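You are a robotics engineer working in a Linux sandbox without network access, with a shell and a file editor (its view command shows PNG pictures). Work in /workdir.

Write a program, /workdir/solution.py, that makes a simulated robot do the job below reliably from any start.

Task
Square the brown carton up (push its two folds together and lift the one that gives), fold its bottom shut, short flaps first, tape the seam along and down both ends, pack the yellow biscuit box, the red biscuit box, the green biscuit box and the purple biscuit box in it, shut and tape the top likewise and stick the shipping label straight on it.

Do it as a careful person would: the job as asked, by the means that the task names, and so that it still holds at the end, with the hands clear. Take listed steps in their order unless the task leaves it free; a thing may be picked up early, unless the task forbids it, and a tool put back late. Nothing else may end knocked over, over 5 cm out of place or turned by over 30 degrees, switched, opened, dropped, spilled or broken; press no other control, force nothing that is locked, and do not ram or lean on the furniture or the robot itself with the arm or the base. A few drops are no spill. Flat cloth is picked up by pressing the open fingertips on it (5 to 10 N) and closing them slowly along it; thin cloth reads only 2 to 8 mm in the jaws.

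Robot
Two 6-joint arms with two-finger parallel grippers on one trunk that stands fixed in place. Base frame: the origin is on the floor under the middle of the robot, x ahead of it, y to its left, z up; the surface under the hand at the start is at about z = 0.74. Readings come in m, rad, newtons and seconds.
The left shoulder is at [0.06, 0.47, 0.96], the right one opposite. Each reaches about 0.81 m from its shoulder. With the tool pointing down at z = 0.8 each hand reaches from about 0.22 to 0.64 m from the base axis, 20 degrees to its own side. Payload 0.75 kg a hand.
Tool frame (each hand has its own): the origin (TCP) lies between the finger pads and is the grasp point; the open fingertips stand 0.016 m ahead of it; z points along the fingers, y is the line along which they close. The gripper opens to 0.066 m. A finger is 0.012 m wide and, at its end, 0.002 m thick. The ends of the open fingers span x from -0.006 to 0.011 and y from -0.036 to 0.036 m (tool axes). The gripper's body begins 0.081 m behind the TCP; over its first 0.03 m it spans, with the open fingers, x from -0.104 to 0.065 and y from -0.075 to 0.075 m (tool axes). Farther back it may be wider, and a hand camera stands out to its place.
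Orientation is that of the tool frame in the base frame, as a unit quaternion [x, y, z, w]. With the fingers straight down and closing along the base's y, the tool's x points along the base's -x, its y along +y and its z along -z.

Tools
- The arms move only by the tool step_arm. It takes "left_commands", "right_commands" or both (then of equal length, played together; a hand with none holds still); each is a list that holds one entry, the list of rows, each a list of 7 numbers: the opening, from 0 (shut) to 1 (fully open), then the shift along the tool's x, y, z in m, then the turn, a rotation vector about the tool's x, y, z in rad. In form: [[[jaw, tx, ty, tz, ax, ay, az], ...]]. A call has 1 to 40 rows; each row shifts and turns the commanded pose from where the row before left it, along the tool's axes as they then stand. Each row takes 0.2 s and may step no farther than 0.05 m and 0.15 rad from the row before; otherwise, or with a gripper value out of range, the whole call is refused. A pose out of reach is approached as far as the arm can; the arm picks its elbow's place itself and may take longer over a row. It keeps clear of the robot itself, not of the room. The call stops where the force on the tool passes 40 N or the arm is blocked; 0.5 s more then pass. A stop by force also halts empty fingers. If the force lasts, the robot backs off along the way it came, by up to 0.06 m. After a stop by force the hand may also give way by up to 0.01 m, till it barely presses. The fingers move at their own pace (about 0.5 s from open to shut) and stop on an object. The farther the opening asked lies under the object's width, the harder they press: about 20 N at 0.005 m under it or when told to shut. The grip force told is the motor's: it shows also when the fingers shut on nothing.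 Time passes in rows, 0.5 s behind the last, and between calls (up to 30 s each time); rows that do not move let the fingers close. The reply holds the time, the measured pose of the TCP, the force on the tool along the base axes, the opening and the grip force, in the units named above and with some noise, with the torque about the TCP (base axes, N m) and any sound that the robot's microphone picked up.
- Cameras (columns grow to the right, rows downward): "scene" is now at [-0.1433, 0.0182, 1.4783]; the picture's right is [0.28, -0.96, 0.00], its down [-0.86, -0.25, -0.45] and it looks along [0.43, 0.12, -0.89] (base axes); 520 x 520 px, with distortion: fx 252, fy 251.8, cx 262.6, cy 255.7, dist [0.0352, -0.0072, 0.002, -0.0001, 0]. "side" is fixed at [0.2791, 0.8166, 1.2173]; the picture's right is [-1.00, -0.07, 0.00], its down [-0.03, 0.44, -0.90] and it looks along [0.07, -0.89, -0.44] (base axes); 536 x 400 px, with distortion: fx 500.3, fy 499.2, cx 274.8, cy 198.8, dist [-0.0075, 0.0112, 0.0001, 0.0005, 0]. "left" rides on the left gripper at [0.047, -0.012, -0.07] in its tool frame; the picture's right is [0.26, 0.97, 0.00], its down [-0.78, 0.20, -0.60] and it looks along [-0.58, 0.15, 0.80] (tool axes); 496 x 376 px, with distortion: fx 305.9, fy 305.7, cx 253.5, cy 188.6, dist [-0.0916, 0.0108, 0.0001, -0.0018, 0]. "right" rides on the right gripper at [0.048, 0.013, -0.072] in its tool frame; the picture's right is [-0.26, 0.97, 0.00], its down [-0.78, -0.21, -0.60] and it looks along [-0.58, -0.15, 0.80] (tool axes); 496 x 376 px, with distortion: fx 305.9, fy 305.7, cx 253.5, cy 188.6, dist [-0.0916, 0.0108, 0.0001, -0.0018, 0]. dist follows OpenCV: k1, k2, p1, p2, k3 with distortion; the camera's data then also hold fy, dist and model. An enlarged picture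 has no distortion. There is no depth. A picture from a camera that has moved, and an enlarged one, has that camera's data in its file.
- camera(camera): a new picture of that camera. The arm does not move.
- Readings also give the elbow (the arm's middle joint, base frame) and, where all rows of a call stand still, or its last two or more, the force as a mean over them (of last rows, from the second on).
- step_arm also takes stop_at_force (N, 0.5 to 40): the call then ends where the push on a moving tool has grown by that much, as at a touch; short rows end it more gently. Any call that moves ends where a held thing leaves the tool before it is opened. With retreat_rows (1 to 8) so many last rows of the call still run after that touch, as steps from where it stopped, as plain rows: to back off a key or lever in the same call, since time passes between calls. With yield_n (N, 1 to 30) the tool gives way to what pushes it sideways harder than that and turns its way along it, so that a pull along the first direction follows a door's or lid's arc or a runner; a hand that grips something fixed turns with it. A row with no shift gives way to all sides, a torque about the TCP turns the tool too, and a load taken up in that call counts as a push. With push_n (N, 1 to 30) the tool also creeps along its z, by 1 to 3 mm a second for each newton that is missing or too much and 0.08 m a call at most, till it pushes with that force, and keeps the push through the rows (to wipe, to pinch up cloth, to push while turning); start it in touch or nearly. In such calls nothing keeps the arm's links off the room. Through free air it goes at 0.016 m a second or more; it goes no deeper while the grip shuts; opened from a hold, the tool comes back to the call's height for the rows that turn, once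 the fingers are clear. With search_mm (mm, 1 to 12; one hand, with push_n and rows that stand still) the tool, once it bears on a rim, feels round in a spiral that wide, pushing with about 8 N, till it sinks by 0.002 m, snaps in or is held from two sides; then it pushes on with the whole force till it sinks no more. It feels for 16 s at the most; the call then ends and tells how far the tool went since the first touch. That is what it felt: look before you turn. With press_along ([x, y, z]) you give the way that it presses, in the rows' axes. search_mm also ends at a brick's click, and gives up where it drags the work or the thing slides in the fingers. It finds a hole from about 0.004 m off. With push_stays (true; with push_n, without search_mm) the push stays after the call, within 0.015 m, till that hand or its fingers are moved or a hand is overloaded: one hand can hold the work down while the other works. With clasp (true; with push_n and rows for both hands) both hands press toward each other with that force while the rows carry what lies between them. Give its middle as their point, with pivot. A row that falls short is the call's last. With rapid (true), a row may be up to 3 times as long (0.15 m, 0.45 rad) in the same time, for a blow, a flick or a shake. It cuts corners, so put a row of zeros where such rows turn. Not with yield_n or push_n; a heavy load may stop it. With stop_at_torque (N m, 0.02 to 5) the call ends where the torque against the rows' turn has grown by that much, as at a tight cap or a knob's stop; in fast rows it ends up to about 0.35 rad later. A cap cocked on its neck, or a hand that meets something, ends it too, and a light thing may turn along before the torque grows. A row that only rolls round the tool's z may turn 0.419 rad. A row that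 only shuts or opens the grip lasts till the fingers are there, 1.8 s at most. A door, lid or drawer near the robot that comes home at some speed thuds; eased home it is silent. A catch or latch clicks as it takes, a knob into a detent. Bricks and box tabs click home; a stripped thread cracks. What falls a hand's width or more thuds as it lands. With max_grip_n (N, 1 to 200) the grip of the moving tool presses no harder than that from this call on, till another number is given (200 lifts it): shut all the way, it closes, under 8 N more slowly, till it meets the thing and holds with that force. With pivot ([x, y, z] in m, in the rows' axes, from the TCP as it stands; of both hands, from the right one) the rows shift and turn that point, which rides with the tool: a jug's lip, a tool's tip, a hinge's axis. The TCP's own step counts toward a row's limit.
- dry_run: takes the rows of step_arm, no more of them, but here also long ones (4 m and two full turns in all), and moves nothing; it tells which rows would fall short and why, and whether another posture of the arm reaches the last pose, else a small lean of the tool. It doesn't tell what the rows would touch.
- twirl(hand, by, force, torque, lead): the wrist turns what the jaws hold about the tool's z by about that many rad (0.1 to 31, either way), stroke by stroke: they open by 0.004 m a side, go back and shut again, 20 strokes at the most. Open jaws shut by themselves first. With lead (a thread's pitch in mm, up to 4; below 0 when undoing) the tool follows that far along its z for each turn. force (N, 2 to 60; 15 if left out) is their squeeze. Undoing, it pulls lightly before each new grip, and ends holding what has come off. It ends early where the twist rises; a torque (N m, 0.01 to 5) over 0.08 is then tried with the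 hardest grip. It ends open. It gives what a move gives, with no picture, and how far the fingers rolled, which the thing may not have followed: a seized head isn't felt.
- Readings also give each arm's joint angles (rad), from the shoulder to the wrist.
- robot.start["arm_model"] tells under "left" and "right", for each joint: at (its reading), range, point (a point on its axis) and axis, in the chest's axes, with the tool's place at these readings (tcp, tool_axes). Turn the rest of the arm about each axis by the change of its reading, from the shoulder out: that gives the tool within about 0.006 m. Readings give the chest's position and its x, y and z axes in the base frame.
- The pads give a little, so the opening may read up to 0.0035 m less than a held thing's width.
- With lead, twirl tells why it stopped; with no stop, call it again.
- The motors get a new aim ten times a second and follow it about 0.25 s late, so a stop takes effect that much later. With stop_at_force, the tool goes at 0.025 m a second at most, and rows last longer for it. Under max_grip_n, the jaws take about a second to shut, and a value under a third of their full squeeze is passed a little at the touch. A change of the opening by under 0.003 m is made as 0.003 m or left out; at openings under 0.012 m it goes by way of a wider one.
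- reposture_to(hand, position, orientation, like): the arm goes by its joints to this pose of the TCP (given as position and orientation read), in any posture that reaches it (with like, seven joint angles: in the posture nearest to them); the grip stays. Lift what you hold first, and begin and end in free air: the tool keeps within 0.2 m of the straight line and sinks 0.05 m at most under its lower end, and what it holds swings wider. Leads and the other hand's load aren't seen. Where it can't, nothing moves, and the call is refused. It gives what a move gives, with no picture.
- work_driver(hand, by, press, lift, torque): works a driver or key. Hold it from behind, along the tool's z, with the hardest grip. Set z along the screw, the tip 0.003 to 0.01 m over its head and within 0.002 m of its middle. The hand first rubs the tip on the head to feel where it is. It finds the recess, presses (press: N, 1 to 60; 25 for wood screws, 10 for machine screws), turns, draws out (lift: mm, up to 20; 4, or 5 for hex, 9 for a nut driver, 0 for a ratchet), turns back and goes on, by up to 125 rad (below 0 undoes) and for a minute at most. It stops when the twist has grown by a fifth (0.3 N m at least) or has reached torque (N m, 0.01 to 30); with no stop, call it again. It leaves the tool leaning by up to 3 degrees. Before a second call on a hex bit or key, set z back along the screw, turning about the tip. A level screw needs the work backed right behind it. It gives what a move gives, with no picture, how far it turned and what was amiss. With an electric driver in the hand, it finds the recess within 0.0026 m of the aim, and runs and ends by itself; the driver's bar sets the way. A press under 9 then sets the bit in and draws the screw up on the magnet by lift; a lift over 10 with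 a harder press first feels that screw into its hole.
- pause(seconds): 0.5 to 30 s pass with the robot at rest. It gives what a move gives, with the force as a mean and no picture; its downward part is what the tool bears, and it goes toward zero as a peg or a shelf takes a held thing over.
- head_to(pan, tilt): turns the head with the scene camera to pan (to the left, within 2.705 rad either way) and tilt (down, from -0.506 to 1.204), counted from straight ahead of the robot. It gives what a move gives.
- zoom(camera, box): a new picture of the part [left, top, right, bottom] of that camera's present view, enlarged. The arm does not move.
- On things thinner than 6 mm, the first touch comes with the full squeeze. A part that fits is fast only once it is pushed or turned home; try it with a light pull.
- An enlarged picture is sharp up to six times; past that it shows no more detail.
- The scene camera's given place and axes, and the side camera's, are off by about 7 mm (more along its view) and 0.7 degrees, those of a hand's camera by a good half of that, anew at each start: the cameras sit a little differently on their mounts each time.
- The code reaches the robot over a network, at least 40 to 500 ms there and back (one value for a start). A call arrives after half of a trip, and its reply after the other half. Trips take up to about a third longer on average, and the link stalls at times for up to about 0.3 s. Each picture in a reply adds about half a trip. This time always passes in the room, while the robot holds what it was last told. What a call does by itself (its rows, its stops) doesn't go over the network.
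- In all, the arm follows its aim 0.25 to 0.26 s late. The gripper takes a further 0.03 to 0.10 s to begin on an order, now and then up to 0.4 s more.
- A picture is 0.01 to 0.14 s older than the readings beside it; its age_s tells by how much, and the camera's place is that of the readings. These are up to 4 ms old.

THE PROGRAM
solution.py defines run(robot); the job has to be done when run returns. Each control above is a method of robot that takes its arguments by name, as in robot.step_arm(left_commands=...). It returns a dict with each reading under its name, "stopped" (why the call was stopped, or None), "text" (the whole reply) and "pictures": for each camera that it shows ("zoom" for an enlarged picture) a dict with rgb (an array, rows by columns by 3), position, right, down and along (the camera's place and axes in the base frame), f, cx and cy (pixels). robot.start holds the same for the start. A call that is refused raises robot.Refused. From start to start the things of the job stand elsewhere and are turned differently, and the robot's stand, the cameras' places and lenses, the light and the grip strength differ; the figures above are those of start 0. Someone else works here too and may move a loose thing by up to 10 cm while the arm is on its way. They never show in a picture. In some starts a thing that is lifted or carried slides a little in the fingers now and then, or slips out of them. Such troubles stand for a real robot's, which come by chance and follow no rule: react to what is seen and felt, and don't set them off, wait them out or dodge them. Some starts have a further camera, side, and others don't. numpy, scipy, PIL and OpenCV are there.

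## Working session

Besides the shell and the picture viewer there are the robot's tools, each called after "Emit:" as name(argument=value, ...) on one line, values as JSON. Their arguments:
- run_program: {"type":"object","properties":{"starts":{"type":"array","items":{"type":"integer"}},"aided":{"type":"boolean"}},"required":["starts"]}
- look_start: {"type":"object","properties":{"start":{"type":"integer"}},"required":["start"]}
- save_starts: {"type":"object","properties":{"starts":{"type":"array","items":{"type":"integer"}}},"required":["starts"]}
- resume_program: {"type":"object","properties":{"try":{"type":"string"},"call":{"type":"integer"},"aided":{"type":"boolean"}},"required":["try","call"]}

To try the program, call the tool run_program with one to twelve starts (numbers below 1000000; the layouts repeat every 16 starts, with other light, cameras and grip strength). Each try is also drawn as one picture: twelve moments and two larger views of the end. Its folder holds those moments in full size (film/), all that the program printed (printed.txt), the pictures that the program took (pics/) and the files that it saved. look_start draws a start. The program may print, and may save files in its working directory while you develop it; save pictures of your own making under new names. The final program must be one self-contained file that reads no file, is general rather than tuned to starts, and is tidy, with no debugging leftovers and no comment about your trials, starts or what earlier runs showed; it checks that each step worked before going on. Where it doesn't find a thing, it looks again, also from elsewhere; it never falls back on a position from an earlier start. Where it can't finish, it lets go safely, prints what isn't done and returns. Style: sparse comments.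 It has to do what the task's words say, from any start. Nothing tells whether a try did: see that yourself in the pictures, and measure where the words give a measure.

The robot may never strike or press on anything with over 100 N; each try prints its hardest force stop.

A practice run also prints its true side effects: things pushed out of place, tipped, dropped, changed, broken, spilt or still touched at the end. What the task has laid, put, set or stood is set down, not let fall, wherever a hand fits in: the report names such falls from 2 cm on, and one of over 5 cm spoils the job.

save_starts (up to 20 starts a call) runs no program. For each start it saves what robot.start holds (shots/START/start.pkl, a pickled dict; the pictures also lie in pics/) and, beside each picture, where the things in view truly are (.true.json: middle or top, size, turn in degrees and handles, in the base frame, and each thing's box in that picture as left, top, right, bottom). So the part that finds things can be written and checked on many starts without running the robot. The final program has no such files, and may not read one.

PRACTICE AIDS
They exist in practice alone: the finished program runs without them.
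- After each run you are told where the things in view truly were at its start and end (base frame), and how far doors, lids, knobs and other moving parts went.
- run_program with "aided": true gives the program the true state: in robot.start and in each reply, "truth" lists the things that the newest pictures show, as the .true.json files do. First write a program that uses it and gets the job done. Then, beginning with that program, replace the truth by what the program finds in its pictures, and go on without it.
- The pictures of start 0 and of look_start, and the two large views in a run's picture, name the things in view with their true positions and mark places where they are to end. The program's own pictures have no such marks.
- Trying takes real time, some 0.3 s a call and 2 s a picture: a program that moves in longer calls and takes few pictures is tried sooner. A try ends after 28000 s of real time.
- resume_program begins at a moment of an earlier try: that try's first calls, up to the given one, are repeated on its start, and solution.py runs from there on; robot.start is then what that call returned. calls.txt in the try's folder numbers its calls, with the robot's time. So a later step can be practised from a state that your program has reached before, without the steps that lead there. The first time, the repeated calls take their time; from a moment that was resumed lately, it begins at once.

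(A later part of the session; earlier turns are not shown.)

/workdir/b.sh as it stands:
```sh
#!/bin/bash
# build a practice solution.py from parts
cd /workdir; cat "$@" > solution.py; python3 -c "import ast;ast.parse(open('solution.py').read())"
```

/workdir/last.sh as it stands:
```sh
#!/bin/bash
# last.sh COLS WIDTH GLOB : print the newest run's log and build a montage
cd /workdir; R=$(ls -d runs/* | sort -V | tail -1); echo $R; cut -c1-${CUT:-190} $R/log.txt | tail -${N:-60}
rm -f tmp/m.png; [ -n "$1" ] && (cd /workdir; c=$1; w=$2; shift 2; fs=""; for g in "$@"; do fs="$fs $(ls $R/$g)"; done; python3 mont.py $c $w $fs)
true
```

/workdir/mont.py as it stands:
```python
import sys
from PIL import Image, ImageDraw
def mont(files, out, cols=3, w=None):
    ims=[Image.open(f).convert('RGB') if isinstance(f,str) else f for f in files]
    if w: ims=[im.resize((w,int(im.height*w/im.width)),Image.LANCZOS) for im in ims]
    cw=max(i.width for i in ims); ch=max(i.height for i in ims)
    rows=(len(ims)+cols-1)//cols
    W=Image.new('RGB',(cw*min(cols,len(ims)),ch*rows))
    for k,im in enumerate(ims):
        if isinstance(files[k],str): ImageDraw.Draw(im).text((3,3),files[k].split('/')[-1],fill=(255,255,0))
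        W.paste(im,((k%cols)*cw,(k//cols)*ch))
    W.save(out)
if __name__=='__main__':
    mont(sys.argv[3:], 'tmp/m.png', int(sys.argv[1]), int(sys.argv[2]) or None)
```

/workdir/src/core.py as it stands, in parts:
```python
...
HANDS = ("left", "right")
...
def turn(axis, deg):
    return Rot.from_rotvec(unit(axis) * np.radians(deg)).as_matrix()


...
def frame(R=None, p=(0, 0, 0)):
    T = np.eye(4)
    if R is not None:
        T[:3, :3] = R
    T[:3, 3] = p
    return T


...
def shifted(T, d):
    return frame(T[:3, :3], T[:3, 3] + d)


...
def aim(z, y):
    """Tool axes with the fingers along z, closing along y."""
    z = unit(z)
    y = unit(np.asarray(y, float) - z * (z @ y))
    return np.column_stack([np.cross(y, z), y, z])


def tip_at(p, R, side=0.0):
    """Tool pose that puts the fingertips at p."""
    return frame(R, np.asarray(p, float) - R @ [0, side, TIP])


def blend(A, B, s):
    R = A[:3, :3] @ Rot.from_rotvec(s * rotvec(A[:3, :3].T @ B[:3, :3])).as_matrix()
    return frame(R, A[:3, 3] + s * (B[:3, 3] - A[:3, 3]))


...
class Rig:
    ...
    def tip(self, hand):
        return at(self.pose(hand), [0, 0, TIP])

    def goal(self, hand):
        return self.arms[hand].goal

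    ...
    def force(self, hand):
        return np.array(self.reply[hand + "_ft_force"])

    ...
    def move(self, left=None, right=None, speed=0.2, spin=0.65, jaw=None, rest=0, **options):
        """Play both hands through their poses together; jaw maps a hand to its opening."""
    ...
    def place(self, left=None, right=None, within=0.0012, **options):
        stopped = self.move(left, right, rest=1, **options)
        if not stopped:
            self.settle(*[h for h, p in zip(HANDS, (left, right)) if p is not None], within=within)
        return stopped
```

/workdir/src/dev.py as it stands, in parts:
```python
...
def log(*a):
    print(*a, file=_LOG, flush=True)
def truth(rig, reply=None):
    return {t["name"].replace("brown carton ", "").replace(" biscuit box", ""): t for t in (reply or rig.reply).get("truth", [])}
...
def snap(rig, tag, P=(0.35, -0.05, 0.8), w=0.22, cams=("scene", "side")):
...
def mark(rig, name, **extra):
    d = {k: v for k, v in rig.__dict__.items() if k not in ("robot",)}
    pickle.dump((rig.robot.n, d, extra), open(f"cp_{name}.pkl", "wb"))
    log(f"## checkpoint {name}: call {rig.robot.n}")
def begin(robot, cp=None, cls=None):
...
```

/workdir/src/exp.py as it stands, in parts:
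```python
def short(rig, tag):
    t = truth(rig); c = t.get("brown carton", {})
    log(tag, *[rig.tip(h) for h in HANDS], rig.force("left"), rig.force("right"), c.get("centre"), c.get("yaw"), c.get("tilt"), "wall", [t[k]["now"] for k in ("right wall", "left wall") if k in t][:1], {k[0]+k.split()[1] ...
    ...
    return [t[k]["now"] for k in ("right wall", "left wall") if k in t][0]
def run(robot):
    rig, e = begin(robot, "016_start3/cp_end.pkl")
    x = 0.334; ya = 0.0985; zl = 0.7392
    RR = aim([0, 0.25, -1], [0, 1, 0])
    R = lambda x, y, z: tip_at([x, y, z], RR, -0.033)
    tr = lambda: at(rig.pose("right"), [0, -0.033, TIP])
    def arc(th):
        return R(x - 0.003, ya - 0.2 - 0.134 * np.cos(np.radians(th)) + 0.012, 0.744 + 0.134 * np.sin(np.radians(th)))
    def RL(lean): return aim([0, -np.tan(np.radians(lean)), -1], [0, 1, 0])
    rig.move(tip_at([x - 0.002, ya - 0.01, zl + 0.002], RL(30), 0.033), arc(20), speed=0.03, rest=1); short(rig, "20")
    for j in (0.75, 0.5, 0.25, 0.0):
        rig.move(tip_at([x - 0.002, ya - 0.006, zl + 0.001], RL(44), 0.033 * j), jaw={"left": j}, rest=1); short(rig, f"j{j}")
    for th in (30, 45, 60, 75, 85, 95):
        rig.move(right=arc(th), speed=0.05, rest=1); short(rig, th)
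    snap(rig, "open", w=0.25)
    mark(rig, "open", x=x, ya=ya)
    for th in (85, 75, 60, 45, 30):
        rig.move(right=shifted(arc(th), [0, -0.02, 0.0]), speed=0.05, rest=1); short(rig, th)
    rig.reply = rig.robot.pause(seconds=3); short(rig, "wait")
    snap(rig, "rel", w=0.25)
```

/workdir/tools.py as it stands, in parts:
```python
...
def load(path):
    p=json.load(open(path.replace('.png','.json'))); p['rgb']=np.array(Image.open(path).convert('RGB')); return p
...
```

View /workdir/tmp/m.png

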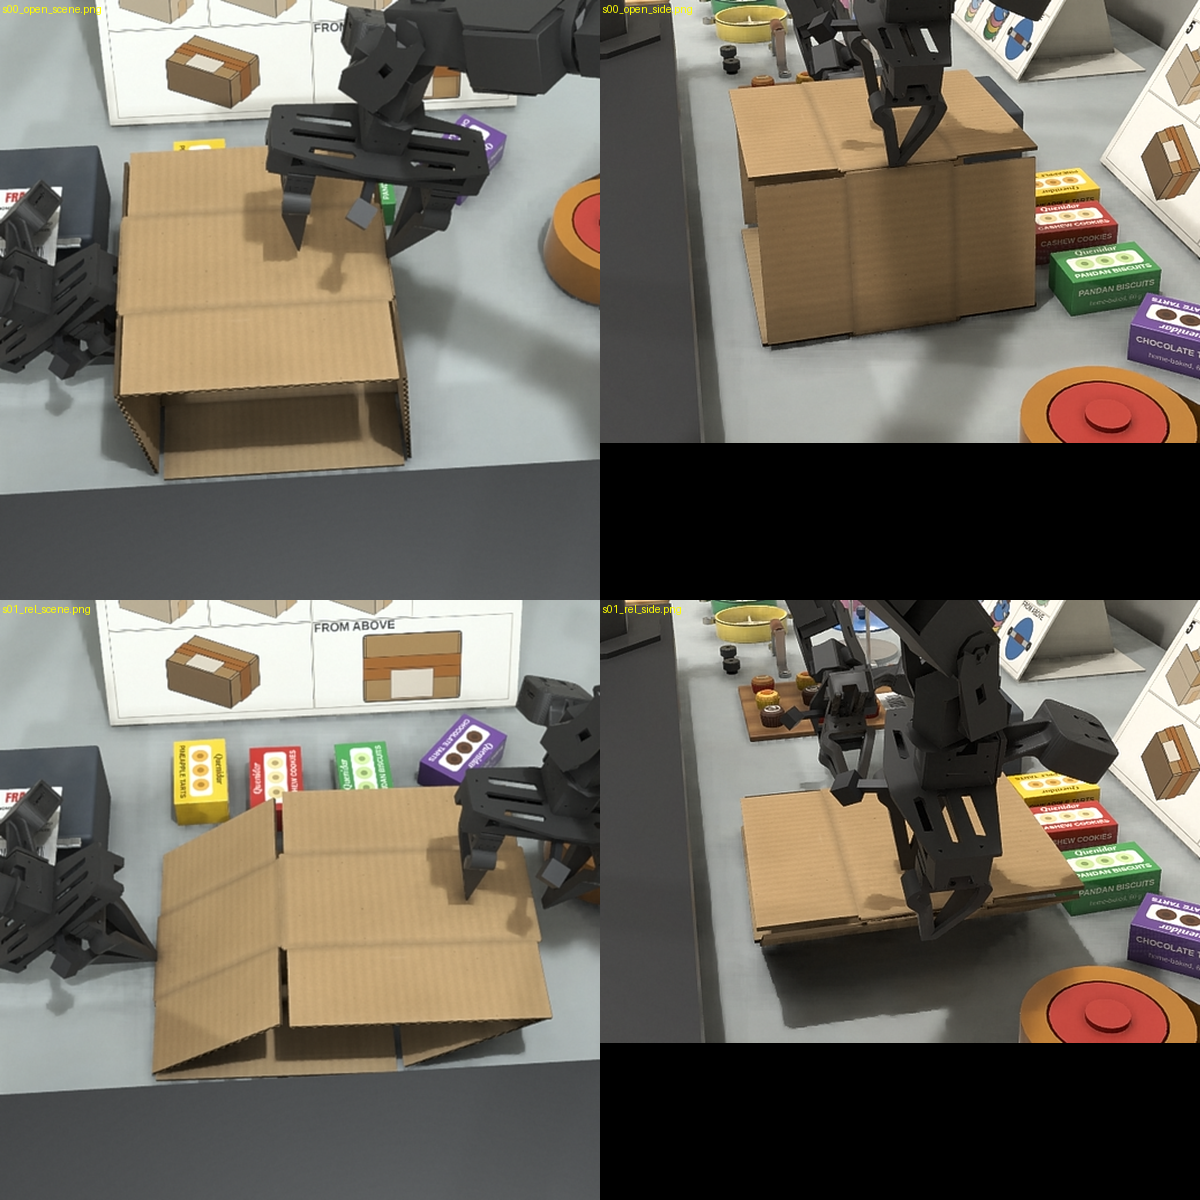

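```bash
cd /workdir
python3 - <<'EOF'
s=open('src/exp.py').read()
s=s[:s.index("def run(")]+'''def run(robot):
    rig, e = begin(robot, "017_start3/cp_open.pkl")
    RR = aim([0, 0.25, -1], [0, 1, 0])
    R = lambda x, y, z: tip_at([x, y, z], RR, -0.033)
    x = 0.335; ya = 0.087
    def arc(th, dz=0):
        return R(x, ya - 0.2 - 0.134 * np.cos(np.radians(th)) + 0.004, 0.742 + 0.134 * np.sin(np.radians(th)) + dz)
    rig.move(right=arc(88), speed=0.05, rest=1); short(rig, "88")
    rig.move(left=shifted(rig.goal("left"), [-0.02, 0.02, 0.03]), speed=0.05, rest=1); short(rig, "left off")
    rig.move(left=[shifted(rig.goal("left"), [0, 0.0, 0.08]), shifted(rig.goal("left"), [0, 0.15, 0.2])], speed=0.15, rest=1); short(rig, "left away")
    for th in (95, 102, 110, 120, 130):
        rig.move(right=arc(th), speed=0.05, rest=1); short(rig, th)
    snap(rig, "over", w=0.25)
    mark(rig, "over")
    rig.move(right=shifted(rig.goal("right"), [0, -0.01, 0.06]), speed=0.05, rest=1); short(rig, "rel")
    for i in range(3):
        rig.reply = rig.robot.pause(seconds=4); short(rig, "wait")
    snap(rig, "rel", w=0.25)
    mark(rig, "rel")
'''
open('src/exp.py','w').write(s)
EOF
./b.sh src/core.py src/dev.py src/exp.py; tail -12 runs/017_start3/calls.txt | cut -c1-100
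```

```text
29 31.6 s step_arm
30 33.0 s step_arm
31 33.1 s zoom
32 33.5 s zoom
33 35.4 s step_arm
34 36.8 s step_arm
35 38.4 s step_arm
36 40.0 s step_arm
37 41.6 s step_arm
38 45.2 s pause
39 45.3 s zoom
40 45.6 s zoom
```

Emit:
resume_program(try="runs/017_start3", call=32, aided=true)

```text
start 3: the program ran to its end; ended at 63 s after 16 calls; force stops 0; side effects: none; picture: runs/018_start3/film.png
truly, at the start (base frame, m): brown carton middle [0.33, 0.002, 0.742], turned -90.0 degrees; yellow biscuit box middle [0.529, 0.051, 0.756], turned -179.0 degrees; brown carton inside top [0.29, 0.002, 0.811], turned -90.0 degrees; red biscuit box middle [0.515, -0.021, 0.756], turned -1.0 degrees; green biscuit box middle [0.515, -0.105, 0.756], turned 1.0 degrees; purple biscuit box middle [0.541, -0.204, 0.756], turned 139.0 degrees; shipping label middle [0.433, 0.2, 0.815], turned -90.0 degrees; brown carton back wall middle [0.33, -0.132, 0.75], turned to 178.0 degrees (shut 90.0, open 0.0); brown carton right wall middle [0.33, -0.165, 0.744], turned to 2.0 degrees (shut 90.0, open 0.0); brown carton back bottom flap middle [0.25, -0.132, 0.75], turned to 0.0 degrees (shut 90.0, open 0.0); brown carton back top flap middle [0.41, -0.132, 0.75], turned to 0.0 degrees (shut 90.0, open 0.0); brown carton right bottom flap middle [0.254, -0.165, 0.744], turned to -0.0 degrees (shut 90.0, open 0.0); brown carton right top flap middle [0.406, -0.165, 0.744], turned to -0.0 degrees (shut 90.0, open 0.0); brown carton left bottom flap middle [0.254, 0.035, 0.748], turned to 0.0 degrees (shut 90.0, open 0.0); brown carton front bottom flap middle [0.25, 0.002, 0.742], turned to 0.0 degrees (shut 90.0, open 0.0); red tape gun middle [0.383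, -0.327, 0.769], turned 0.0 degrees
truly, at the end (base frame, m): brown carton middle [0.338, 0.023, 0.742], turned -94.0 degrees; yellow biscuit box middle [0.529, 0.051, 0.756], turned -179.0 degrees; brown carton inside top [0.298, 0.025, 0.811], turned -94.0 degrees; red biscuit box middle [0.515, -0.021, 0.756], turned -1.0 degrees; green biscuit box middle [0.515, -0.105, 0.756], turned 1.0 degrees; purple biscuit box middle [0.541, -0.204, 0.756], turned 139.0 degrees; shipping label middle [0.433, 0.2, 0.815], turned -90.0 degrees; brown carton back wall middle [0.336, 0.001, 0.879], turned to 99.3 degrees (shut 90.0, open 0.0); brown carton back top flap middle [0.416, -0.005, 0.879], turned to -0.2 degrees (shut 90.0, open 0.0); brown carton back bottom flap middle [0.256, 0.007, 0.879], turned to -0.0 degrees (shut 90.0, open 0.0); brown carton right wall middle [0.33, -0.09, 0.81], turned to 80.7 degrees (shut 90.0, open 0.0); brown carton right top flap middle [0.406, -0.095, 0.81], turned to -0.0 degrees (shut 90.0, open 0.0); brown carton right bottom flap middle [0.254, -0.084, 0.81], turned to -0.0 degrees (shut 90.0, open 0.0); brown carton left wall middle [0.344, 0.113, 0.811], turned to 80.7 degrees (shut 90.0, open 0.0); brown carton left top flap middle [0.42, 0.107, 0.81], turned to 1.3 degrees (shut 90.0, open 0.0); brown carton left bottom flap middle [0.268, 0.119, 0.811], turned to -0.0 degrees (shut 90.0, open 0.0)
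truly, parts that move: brown carton back wall turns from 90 (shut) to 0 (open) degrees: 178 at the start, 45 to 178 on the way, 99.3 at the end; brown carton right wall turns from 90 (shut) to 0 (open) degrees: 2 at the start, 2 to 135 on the way, 80.7 at the end; brown carton back bottom flap turns from 90 (shut) to 0 (open) degrees: 0 at the start, 0 to 0 on the way, -0 at the end; brown carton back top flap turns from 90 (shut) to 0 (open) degrees: 0 at the start, -0.2 to 0 on the way, -0.2 at the end; brown carton right bottom flap turns from 90 (shut) to 0 (open) degrees: -0 at the start, -0 to -0 on the way, -0 at the end; brown carton right top flap turns from 90 (shut) to 0 (open) degrees: -0 at the start, -0 to -0 on the way, -0 at the end; brown carton left bottom flap turns from 90 (shut) to 0 (open) degrees: 0 at the start, 0 to 0 on the way, -0 at the end; brown carton front bottom flap turns from 90 (shut) to 0 (open) degrees: 0 at the start, 0 to 0.7 on the way, 0.7 at the end
```

```bash
cd /workdir && N=40 ./last.sh 4 400 's0*'
```

```text
runs/018_start3
88 [0.3352 0.0902 0.7473] [ 0.3396 -0.0835  0.8889] [-3.4  4.1 12.3] [5.3 6.6 3.4] [0.339, -0.013, 0.742] -90.0 0 wall [87.8] {}
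left off [0.3096 0.1115 0.7708] [ 0.3394 -0.0836  0.889 ] [ 4.6 -4.4 -6.9] [4.5 6.1 3.4] [0.339, -0.013, 0.742] -90.0 0 wall [87.7] {}
left away [0.3085 0.2643 0.9698] [ 0.3394 -0.084   0.8889] [ 0.  -0.4 -4.9] [4.2 4.8 3.1] [0.339, -0.013, 0.742] -90.0 0 wall [87.5] {}
95 [0.3075 0.2643 0.9701] [ 0.3395 -0.0685  0.8889] [-1.1 -1.7 -3.3] [-4.6 -7.5  5. ] [0.339, -0.013, 0.742] -90.0 0 wall [94.0] {}
102 [0.3077 0.2643 0.9704] [ 0.3392 -0.0503  0.8868] [-0.6 -1.8 -4.6] [-4.6 -6.8  5.1] [0.339, -0.013, 0.742] -90.0 0 wall [101.8] {}
110 [0.3079 0.2643 0.9706] [ 0.3389 -0.0313  0.8822] [-1.6 -1.5 -2.5] [-3.7 -6.8  6.2] [0.339, -0.013, 0.742] -90.0 0 wall [110.2] {}
120 [0.3084 0.2641 0.9708] [ 0.3385 -0.0088  0.8722] [-0.6  0.4 -3.1] [-4.3 -5.7  4.9] [0.339, -0.013, 0.742] -90.0 0 wall [120.6] {}
130 [0.3086 0.2641 0.971 ] [0.3395 0.0055 0.854 ] [-0.4 -1.6 -2.9] [ -6.  -11.9   4.1] [0.338, -0.024, 0.744] -91.0 1 wall [135.0] {}
## checkpoint over: call 42
rel [0.3089 0.2642 0.9714] [ 0.3373 -0.0043  0.9043] [ 0.6 -0.5 -1.8] [-0.4  0.7 -4.8] [0.338, 0.023, 0.742] -94.0 0 wall [82.0] {'lt': 1.3}
wait [0.3092 0.2643 0.9719] [ 0.3382 -0.0036  0.9063] [-0.6 -1.8 -2.3] [ 1.6  1.9 -4.2] [0.338, 0.023, 0.742] -94.0 0 wall [80.7] {'lt': 1.3}
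wait [0.3095 0.2643 0.9722] [ 0.3391 -0.0039  0.9077] [-0.4 -1.6 -1.7] [ 1.5  2.6 -3. ] [0.338, 0.023, 0.742] -94.0 0 wall [80.7] {'lt': 1.3}
wait [0.3098 0.2644 0.9725] [ 0.3397 -0.0037  0.9091] [ 0.3 -0.7 -1.2] [ 1.4  2.4 -3.2] [0.338, 0.023, 0.742] -94.0 0 wall [80.7] {'lt': 1.3}
## checkpoint rel: call 48
```

```bash
cd /workdir
ls runs/002_start3/pics runs/009_start3 runs/010_start3 pics | head -80
```

```text
pics:

runs/002_start3/pics:
000_left.json
000_left.png
000_right.json
000_right.png
000_scene.json
000_scene.png
000_side.json
000_side.png
005_scene.json
005_scene.png
006_zoom.json
006_zoom.png
007_zoom.json
007_zoom.png
008_zoom.json
008_zoom.png
009_zoom.json
009_zoom.png
011_right.json
011_right.png
014_right.json
014_right.png
016_right.json
016_right.png
018_right.json
018_right.png
019_zoom.json
019_zoom.png

runs/009_start3:
calls.txt
cp_hang.pkl
cp_shut.pkl
film
film.png
log.txt
pics
printed.txt
s00_50_right.png
s00_50_side.png
s01_hang_right.png
s01_hang_scene.png
s01_hang_side.png
solution.py

runs/010_start3:
calls.txt
cp_rolled.pkl
film
film.png
log.txt
pics
printed.txt
s00_above_side.png
s01_press_side.png
s02_rolled_side.png
s03_rolled_scene.png
s04_lean-35_side.png
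s05_lean-48_side.png
s06_up_side.png
solution.py
```

```bash
cd /workdir && python3 mont.py 3 560 runs/002_start3/pics/00[6-9]_zoom.png runs/002_start3/pics/01[468]_right.png runs/010_start3/s01_press_side.png runs/009_start3/s01_hang_side.png
```

```text
(no output)
```

View /workdir/tmp/m.png

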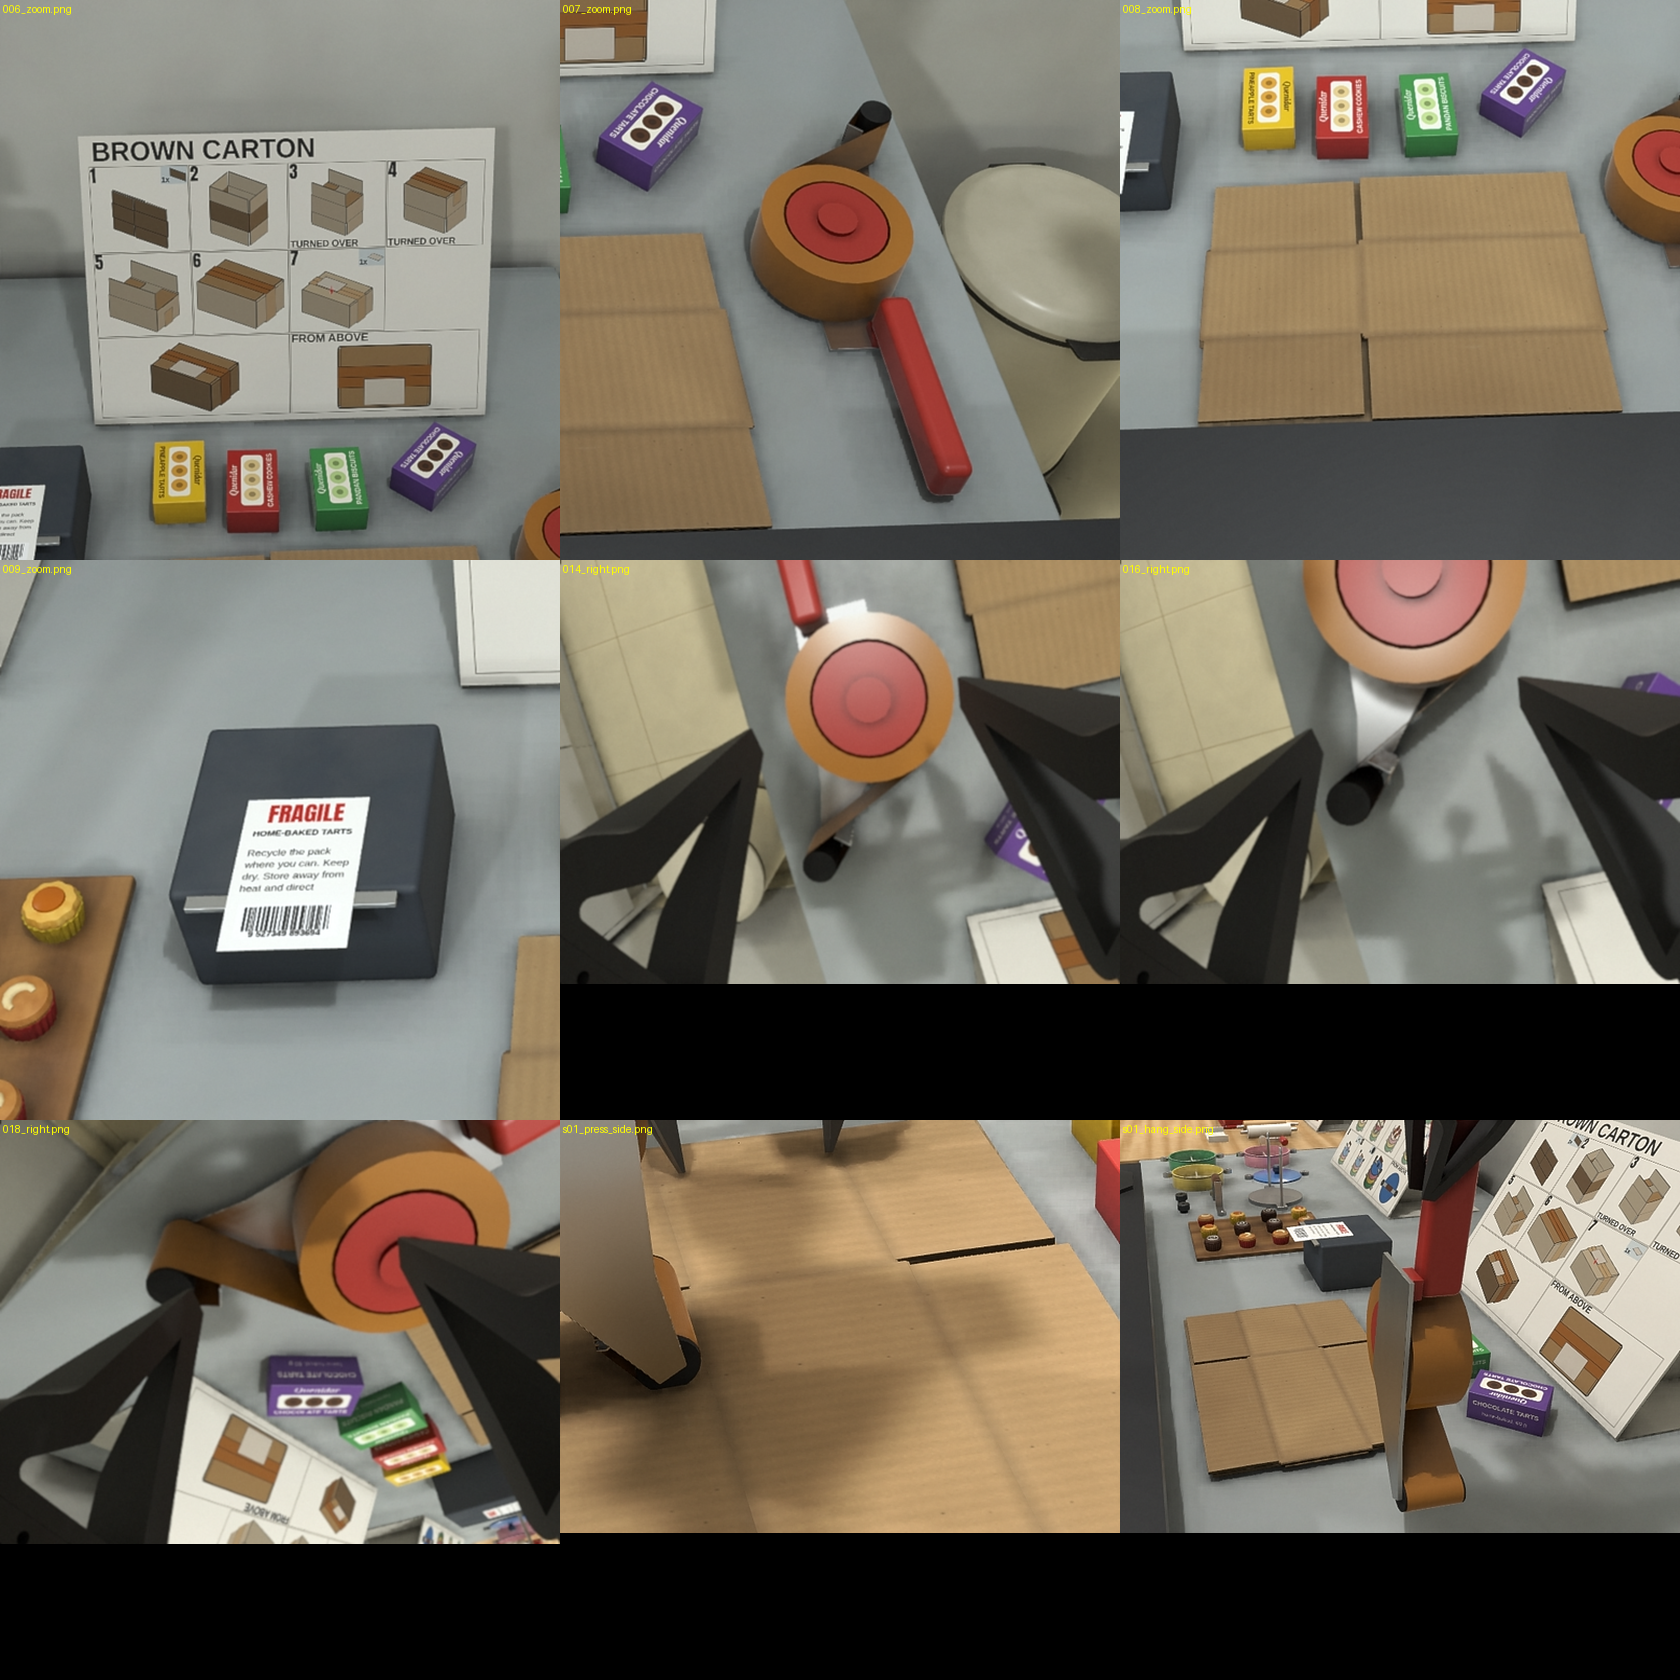

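```bash
cd /workdir && cat > tmp/lay.py <<'EOF'
import json,glob,cv2,numpy as np
ims=[]
for s in range(16):
    T={}
    for f in glob.glob(f'shots/{s}/pics/*.true.json'):
        for t in json.load(open(f))['things']: T[t['name']]=t
    im=np.full((330,420,3),255,np.uint8)
    px=lambda x,y:(int(210-y*440),int(330-x*440))
    def rect(c,sz,yaw,col,fill=False):
        a=np.radians(yaw); u=np.array([np.cos(a),np.sin(a)]); v=np.array([-u[1],u[0]])
        P=np.array([px(*(np.array(c[:2])+i*u*sz[0]/2+j*v*sz[1]/2)) for i,j in((1,1),(1,-1),(-1,-1),(-1,1))])
        (cv2.fillPoly(im,[P],col) if fill else cv2.polylines(im,[P],True,col,1))
    for g in np.arange(-0.4,0.41,0.1): cv2.line(im,px(0,g),px(0.75,g),(200,200,200) if abs(g)>0.01 else (120,120,120))
    for g in np.arange(0.1,0.71,0.1): cv2.line(im,px(g,-0.5),px(g,0.5),(200,200,200)); cv2.putText(im,f"{g:.1f}",px(g,0.47),0,0.35,(0,0,0))
    cv2.line(im,px(0.17,-0.5),px(0.17,0.5),(0,0,0))
    cols={'yellow':(0,200,230),'red b':(0,0,220),'green':(0,170,0),'purple':(160,0,140)}
    for n,t in T.items():
        if n=='brown carton':
            a=np.radians(t['yaw']); rect(np.array(t['centre'][:2])+0.067*np.array([np.cos(a),np.sin(a)]),(0.334,0.228),t['yaw'],(40,90,160))
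        elif 'size' in t and 'centre' in t:
            c=[v for k,v in cols.items() if n.startswith(k)]
            rect(t['centre'],t['size'],t['yaw'],c[0] if c else (60,60,60),bool(c))
    cv2.putText(im,str(s),(5,18),0,0.6,(0,0,255),2)
    ims.append(im[:290])
cv2.imwrite('tmp/m.png',np.vstack([np.hstack(ims[i:i+4]) for i in range(0,16,4)]))
EOF
python3 tmp/lay.py
```

```text
(no output)
```

View /workdir/tmp/m.png

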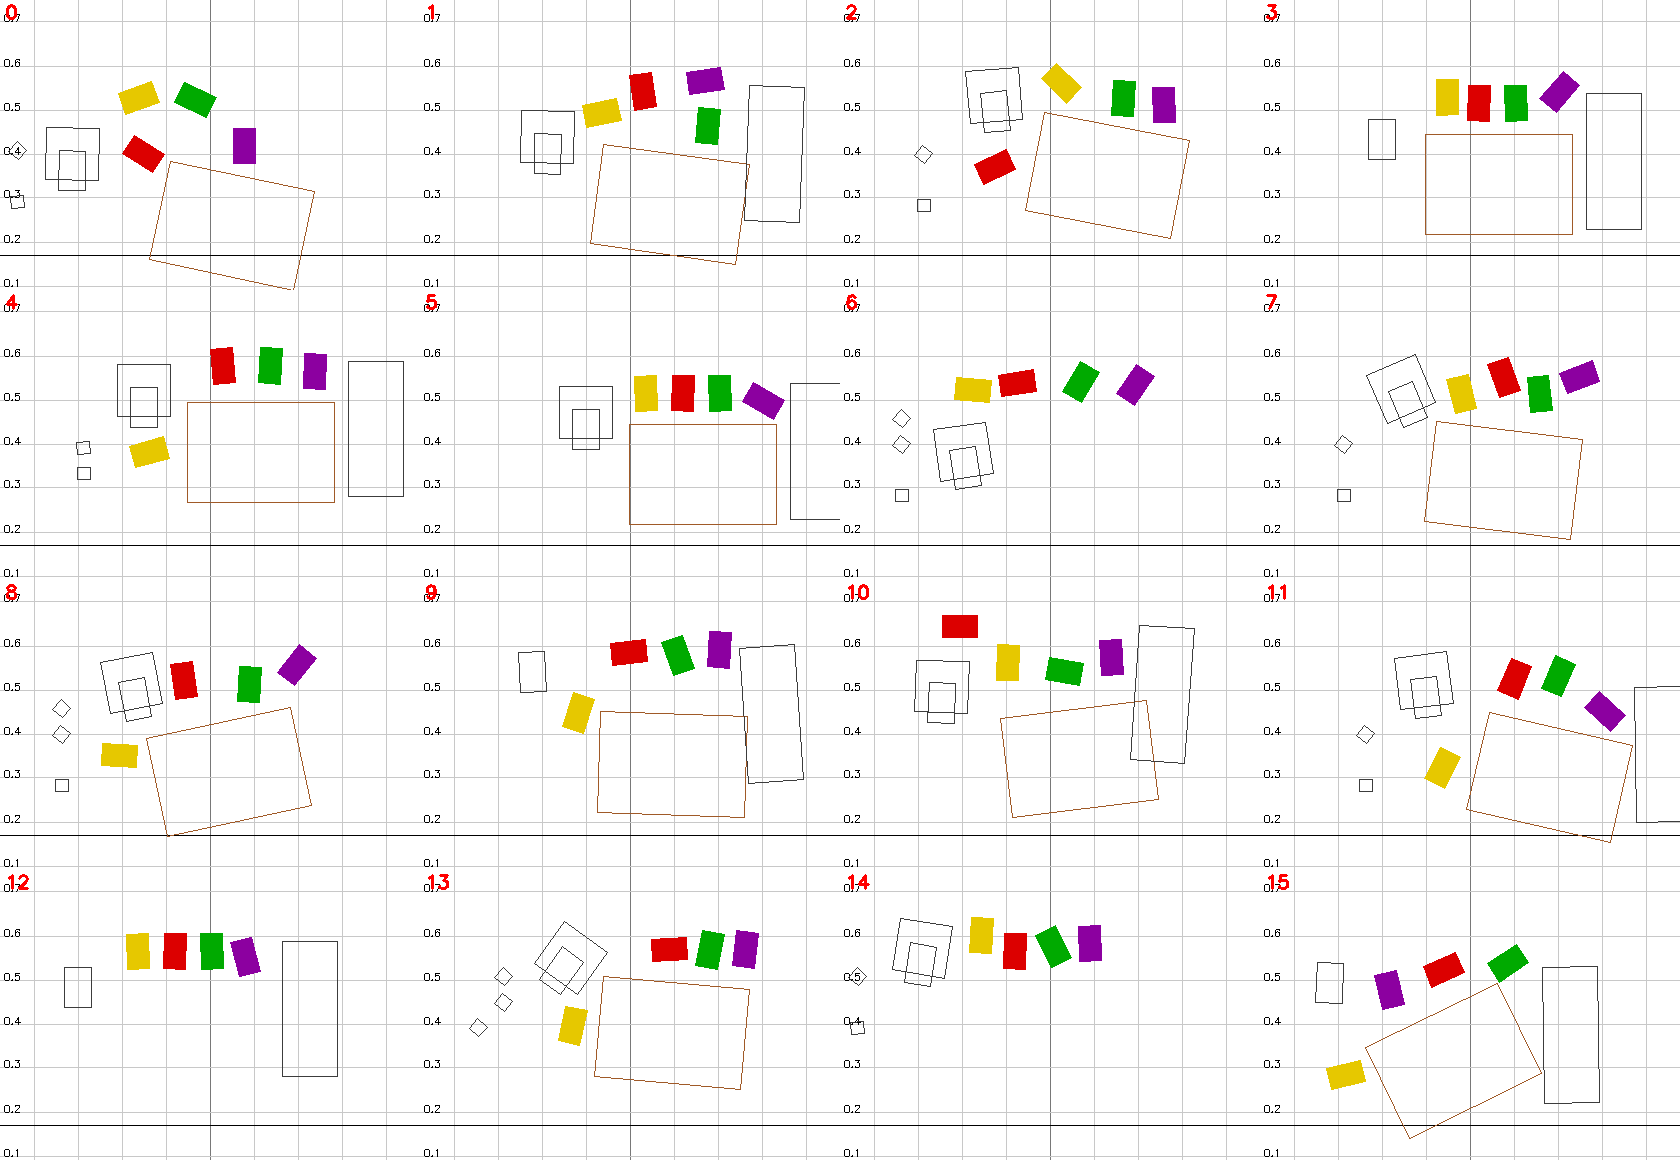

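```bash
cd /workdir
cat >> src/dev.py <<'EOF'
def true_box(rig, fresh=True):
    """Box frame (origin middle, x toward the left wall, y toward the back wall, z bottom to top) and wall angle."""
    if fresh:
        r = rig.robot.zoom(camera="scene", box=[130, 130, 390, 390]); rig.reply["truth"] = r["truth"]
    t = truth(rig)
    th = [t[k]["now"] if k != "back wall" else 180 - t[k]["now"] for k in ("right wall", "left wall", "back wall") if k in t]
    th = th[0] if th else 90.0
    c, s = np.cos(np.radians(th)), np.sin(np.radians(th))
    o = np.array([-0.067 * c, 0.067 * s, 0])
    loc = {"left wall": (0.1, 0, 0), "right wall": (-0.1, 0, 0), "back wall": (-0.1 - 0.134 * c, 0.134 * s, 0)}
    for e, sg in (("bottom", -1), ("top", 1)):
        loc.update({f"front {e} flap": (0, -0.0015, sg * 0.0455), f"back {e} flap": (-0.134 * c, 0.134 * s + 0.0015, sg * 0.0455),
                    f"left {e} flap": (0.1015 - 0.067 * c, 0.067 * s, sg * 0.042), f"right {e} flap": (-0.1015 - 0.067 * c, 0.067 * s, sg * 0.042)})
    A, B = [], []
    for k, p in loc.items():
        if k in t: A.append(np.array(p) - o); B.append(t[k]["pivot"])
    if "brown carton" in t: A.append(np.array([0, -0.0015, 0]) - o); B.append(t["brown carton"]["centre"])
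    A, B = np.array(A), np.array(B)
    R = Rot.align_vectors(B - B.mean(0), A - A.mean(0))[0].as_matrix()
    return frame(R, B.mean(0) - R @ A.mean(0)), th
def flaps(rig):
    return " ".join(f"{k[0]}{k.split()[1][0]}={v['now']:.0f}" for k, v in sorted(truth(rig).items(), key=lambda kv: kv[0].split()[1:] + [kv[0]]) if k.endswith("flap"))
def short(rig, tag):
    try:
        K, th = true_box(rig, False); b = f"box {K[:3, 3].round(3)} x{K[:3, 0].round(2)} z{K[:3, 2].round(2)} th {th}"
    except Exception: b = "box ?"
    log(tag, *[rig.tip(h).round(3) for h in HANDS], rig.force("left").round(0), rig.force("right").round(0), b, flaps(rig), rig.reply["stopped"] or "")
EOF
cat > src/exp.py <<'EOF'
def run(robot):
    rig, e = begin(robot, "018_start3/cp_rel.pkl")
    K, th = true_box(rig); short(rig, "0")
    def clasp(K, gap):
        out = []
        for s in (1, -1):
            n = np.array([0.9 * s, 0.35, -0.25])
            R = aim(-n, [0, 0.58, 0.81])
            if (R[:, 0] @ [0, 1, 0]) > 0: R = R @ turn(Z, 180)
            out.append(K @ tip_at([s * (0.103 + gap), 0.02, 0], R))
        return out
    rig.move(right=shifted(rig.goal("right"), [0, -0.1, 0.05]), jaw={"left": 1.0, "right": 1.0})
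    L, R = clasp(K, 0.03)
    rig.move(shifted(L, [0, 0, 0.08]), shifted(R, [0, -0.02, 0.08]))
    rig.place(L, R, within=0.002); short(rig, "near")
    rig.move(*clasp(K, -0.007), speed=0.04, rest=1); short(rig, "clasp")
    G = frame(np.column_stack([Y, X, -Z]), [0.31, -0.03, 0.8535])
    up = lambda K, z: frame(K[:3, :3], [*K[:2, 3], z])
    path = [blend(up(K, 0.905), up(G, 0.905), s) for s in np.linspace(0, 1, 10)] + [up(G, 0.865)]
    P = [clasp(k, -0.007) for k in path]
    rig.move([p[0] for p in P], [p[1] for p in P], speed=0.1, rest=1); short(rig, "turned")
    snap(rig, "turned", P=(0.31, -0.03, 0.85))
    rig.move(*clasp(G, -0.007), speed=0.04, rest=1); short(rig, "down")
    rig.move(*clasp(G, 0.02), speed=0.04, rest=1); short(rig, "free")
    K, th = true_box(rig)
    mark(rig, "stood", K=K)
    c = K[:3, 3]
    def fold(s, a, r=0.045):
        R = aim([0, -s * 0.45, -1], [0, 1, 0])
        return tip_at([c[0], c[1] + s * (0.102 - r * np.sin(np.radians(a))), 0.8955 + r * np.cos(np.radians(a))], R)
    rig.move(shifted(rig.goal("left"), [0, 0.02, 0.06]), shifted(rig.goal("right"), [0, -0.02, 0.06]), jaw={"left": 0, "right": 0})
    rig.move(fold(1, -30), fold(-1, -30))
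    for a0, a1 in ((0, 45), (60, 90), (100, 120), (130, 140)):
        rig.move([fold(1, a) for a in np.linspace(a0, a1, 4)], [fold(-1, a) for a in np.linspace(a0, a1, 4)], speed=0.06, rest=1); short(rig, a1)
    snap(rig, "short", P=(0.31, -0.03, 0.87))
    rig.move(shifted(rig.goal("left"), [0, 0.04, 0.13]), shifted(rig.goal("right"), [0, -0.04, 0.13]), speed=0.1, rest=1); short(rig, "rel")
    snap(rig, "shortrel", P=(0.31, -0.03, 0.87))
    mark(rig, "short")
EOF
./b.sh src/core.py src/dev.py src/exp.py
```

```text
(no output)
```

Emit:
resume_program(try="runs/018_start3", call=48, aided=true)

```text
start 3: the program ran to its end; ended at 96 s after 25 calls; force stops 0; side effects: none; picture: runs/019_start3/film.png
truly, at the start (base frame, m): brown carton middle [0.33, 0.002, 0.742], turned -90.0 degrees; yellow biscuit box middle [0.529, 0.051, 0.756], turned -179.0 degrees; brown carton inside top [0.29, 0.002, 0.811], turned -90.0 degrees; red biscuit box middle [0.515, -0.021, 0.756], turned -1.0 degrees; green biscuit box middle [0.515, -0.105, 0.756], turned 1.0 degrees; purple biscuit box middle [0.541, -0.204, 0.756], turned 139.0 degrees; shipping label middle [0.433, 0.2, 0.815], turned -90.0 degrees; brown carton back wall middle [0.33, -0.132, 0.75], turned to 178.0 degrees (shut 90.0, open 0.0); brown carton right wall middle [0.33, -0.165, 0.744], turned to 2.0 degrees (shut 90.0, open 0.0); brown carton back bottom flap middle [0.25, -0.132, 0.75], turned to 0.0 degrees (shut 90.0, open 0.0); brown carton back top flap middle [0.41, -0.132, 0.75], turned to 0.0 degrees (shut 90.0, open 0.0); brown carton right bottom flap middle [0.254, -0.165, 0.744], turned to -0.0 degrees (shut 90.0, open 0.0); brown carton right top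 flap middle [0.406, -0.165, 0.744], turned to -0.0 degrees (shut 90.0, open 0.0); brown carton left bottom flap middle [0.254, 0.035, 0.748], turned to 0.0 degrees (shut 90.0, open 0.0); brown carton front bottom flap middle [0.25, 0.002, 0.742], turned to 0.0 degrees (shut 90.0, open 0.0); red tape gun middle [0.383, -0.327, 0.769], turned 0.0 degrees
truly, at the end (base frame, m): brown carton middle [0.321, 0.062, 0.742], turned -104.0 degrees; yellow biscuit box middle [0.529, 0.051, 0.756], turned -179.0 degrees; red biscuit box middle [0.515, -0.021, 0.756], turned -1.0 degrees; green biscuit box middle [0.515, -0.105, 0.756], turned 1.0 degrees; purple biscuit box middle [0.541, -0.204, 0.756], turned 139.0 degrees; shipping label middle [0.433, 0.2, 0.815], turned -90.0 degrees; brown carton back top flap middle [0.38, -0.029, 0.859], turned to -0.2 degrees (shut 90.0, open 0.0); brown carton left bottom flap middle [0.263, 0.144, 0.801], turned to -0.0 degrees (shut 90.0, open 0.0); brown carton left wall middle [0.337, 0.125, 0.801], turned to 57.1 degrees (shut 90.0, open 0.0); brown carton back wall middle [0.303, -0.009, 0.859], turned to 122.9 degrees (shut 90.0, open 0.0); brown carton right top flap middle [0.36, -0.091, 0.799], turned to 0.0 degrees (shut 90.0, open 0.0); brown carton right wall middle [0.286, -0.072, 0.799], turned to 57.1 degrees (shut 90.0, open 0.0); brown carton back bottom flap middle [0.225, 0.011, 0.859], turned to -0.0 degrees (shut 90.0, open 0.0); brown carton left top flap middle [0.41, 0.105, 0.801], turned to 2.0 degrees (shut 90.0, open 0.0); brown carton right bottom flap middle [0.213, -0.053, 0.799], turned to 0.6 degrees (shut 90.0, open 0.0); red tape gun middle [0.383, -0.327, 0.769], turned 0.0 degrees
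truly, parts that move: brown carton back wall turns from 90 (shut) to 0 (open) degrees: 178 at the start, 45 to 178 on the way, 122.9 at the end; brown carton right wall turns from 90 (shut) to 0 (open) degrees: 2 at the start, 2 to 135 on the way, 57.1 at the end; brown carton back bottom flap turns from 90 (shut) to 0 (open) degrees: 0 at the start, 0 to 0 on the way, -0 at the end; brown carton back top flap turns from 90 (shut) to 0 (open) degrees: 0 at the start, -0.2 to 0 on the way, -0.2 at the end; brown carton right bottom flap turns from 90 (shut) to 0 (open) degrees: -0 at the start, -0 to 0.6 on the way, 0.6 at the end; brown carton right top flap turns from 90 (shut) to 0 (open) degrees: -0 at the start, -0 to -0 on the way, 0 at the end; brown carton left bottom flap turns from 90 (shut) to 0 (open) degrees: 0 at the start, 0 to 0 on the way, -0 at the end; brown carton front bottom flap turns from 90 (shut) to 0 (open) degrees: 0 at the start, 0 to 1 on the way, 0.9 at the end
```

```bash
cd /workdir && CUT=260 N=40 ./last.sh 3 450 's0*scene*' 's0*side*'
```

```text
runs/019_start3
0 [0.31  0.264 0.972] [ 0.34  -0.004  0.909] [ 0. -1. -1.] [ 1.  2. -3.] box [0.337 0.009 0.824] x[0.08 0.98 0.15] z[ 1.   -0.08 -0.02] th 80.7 bb=-0 lb=-0 rb=-0 bt=-0 ft=0 lt=1 rt=-0 
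near [0.339 0.136 0.896] [ 0.334 -0.122  0.848] [ 1. -2.  4.] [-2. -2.  6.] box [0.337 0.009 0.825] x[0.07 0.98 0.17] z[ 1.   -0.07 -0.  ] th 80.7 bb=-0 lb=-0 rb=-0 bt=-0 lt=1 rt=-0 
clasp [0.348 0.105 0.884] [ 0.339 -0.087  0.86 ] [-5.  7.  2.] [-2. -6. -8.] box [0.337 0.02  0.824] x[0.05 0.99 0.15] z[ 1.   -0.05 -0.  ] th 73.7 bb=-0 lb=-0 rb=-0 bt=-0 lt=2 rt=-0 
turned [0.328 0.06  0.905] [ 0.333 -0.122  0.884] [ 1. -1.  4.] [-5. -3.  3.] box [0.327 0.014 0.816] x[0.13 0.98 0.14] z[ 0.99 -0.13 -0.03] th 64.4 bb=-0 lb=-0 rb=-0 bt=-0 ft=0 lt=2 rt=-0 
down [0.325 0.058 0.898] [ 0.333 -0.122  0.872] [-3. -0.  8.] [-6. -3.  4.] box [0.32  0.011 0.813] x[0.16 0.97 0.16] z[ 0.99 -0.17  0.04] th 58.9 bb=-0 fb=1 lb=-0 rb=-0 bt=-0 ft=0 rt=0 
free [0.318 0.094 0.901] [ 0.32  -0.154  0.887] [ 6. -4. -5.] [ 6.  3. -6.] box [0.309 0.019 0.812] x[0.24 0.96 0.16] z[ 0.97 -0.25  0.04] th 57.1 bb=-0 fb=1 lb=-0 rb=1 bt=-0 ft=0 rt=0 
## checkpoint stood: call 62
45 [0.31  0.124 0.967] [ 0.318 -0.121  0.96 ] [-6.  5. -2.] [ 1.  0. -5.] box [0.31  0.019 0.811] x[0.24 0.96 0.13] z[ 0.97 -0.24  0.03] th 57.1 bb=-0 fb=1 lb=-0 rb=1 bt=-0 lt=2 rt=0 
90 [0.303 0.107 0.935] [ 0.31  -0.1    0.929] [-0. -1.  3.] [1. 0. 3.] box [0.31  0.019 0.811] x[0.24 0.96 0.13] z[ 0.97 -0.24  0.03] th 57.1 bb=-0 fb=1 lb=-0 rb=1 bt=-0 lt=2 rt=0 
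120 [0.302 0.109 0.912] [ 0.315 -0.098  0.907] [-1. -0.  3.] [1. 1. 4.] box [0.31  0.019 0.811] x[0.24 0.96 0.13] z[ 0.97 -0.24  0.03] th 57.1 bb=-0 fb=1 lb=-0 rb=1 bt=-0 lt=2 rt=0 
140 [0.305 0.116 0.9  ] [ 0.318 -0.105  0.897] [ 1. -2.  2.] [3. 3. 1.] box [0.31  0.019 0.811] x[0.24 0.96 0.13] z[ 0.97 -0.24  0.03] th 57.1 bb=-0 fb=1 lb=-0 rb=1 bt=-0 lt=2 rt=0 
rel [0.309 0.185 1.037] [ 0.32  -0.195  1.029] [-1. -1. -5.] [-1.  1. -4.] box [0.309 0.018 0.817] x[0.23 0.95 0.19] z[ 0.97 -0.25  0.07] th 57.1 bb=-0 lb=-0 rb=1 bt=-0 rt=0 
## checkpoint short: call 73
```

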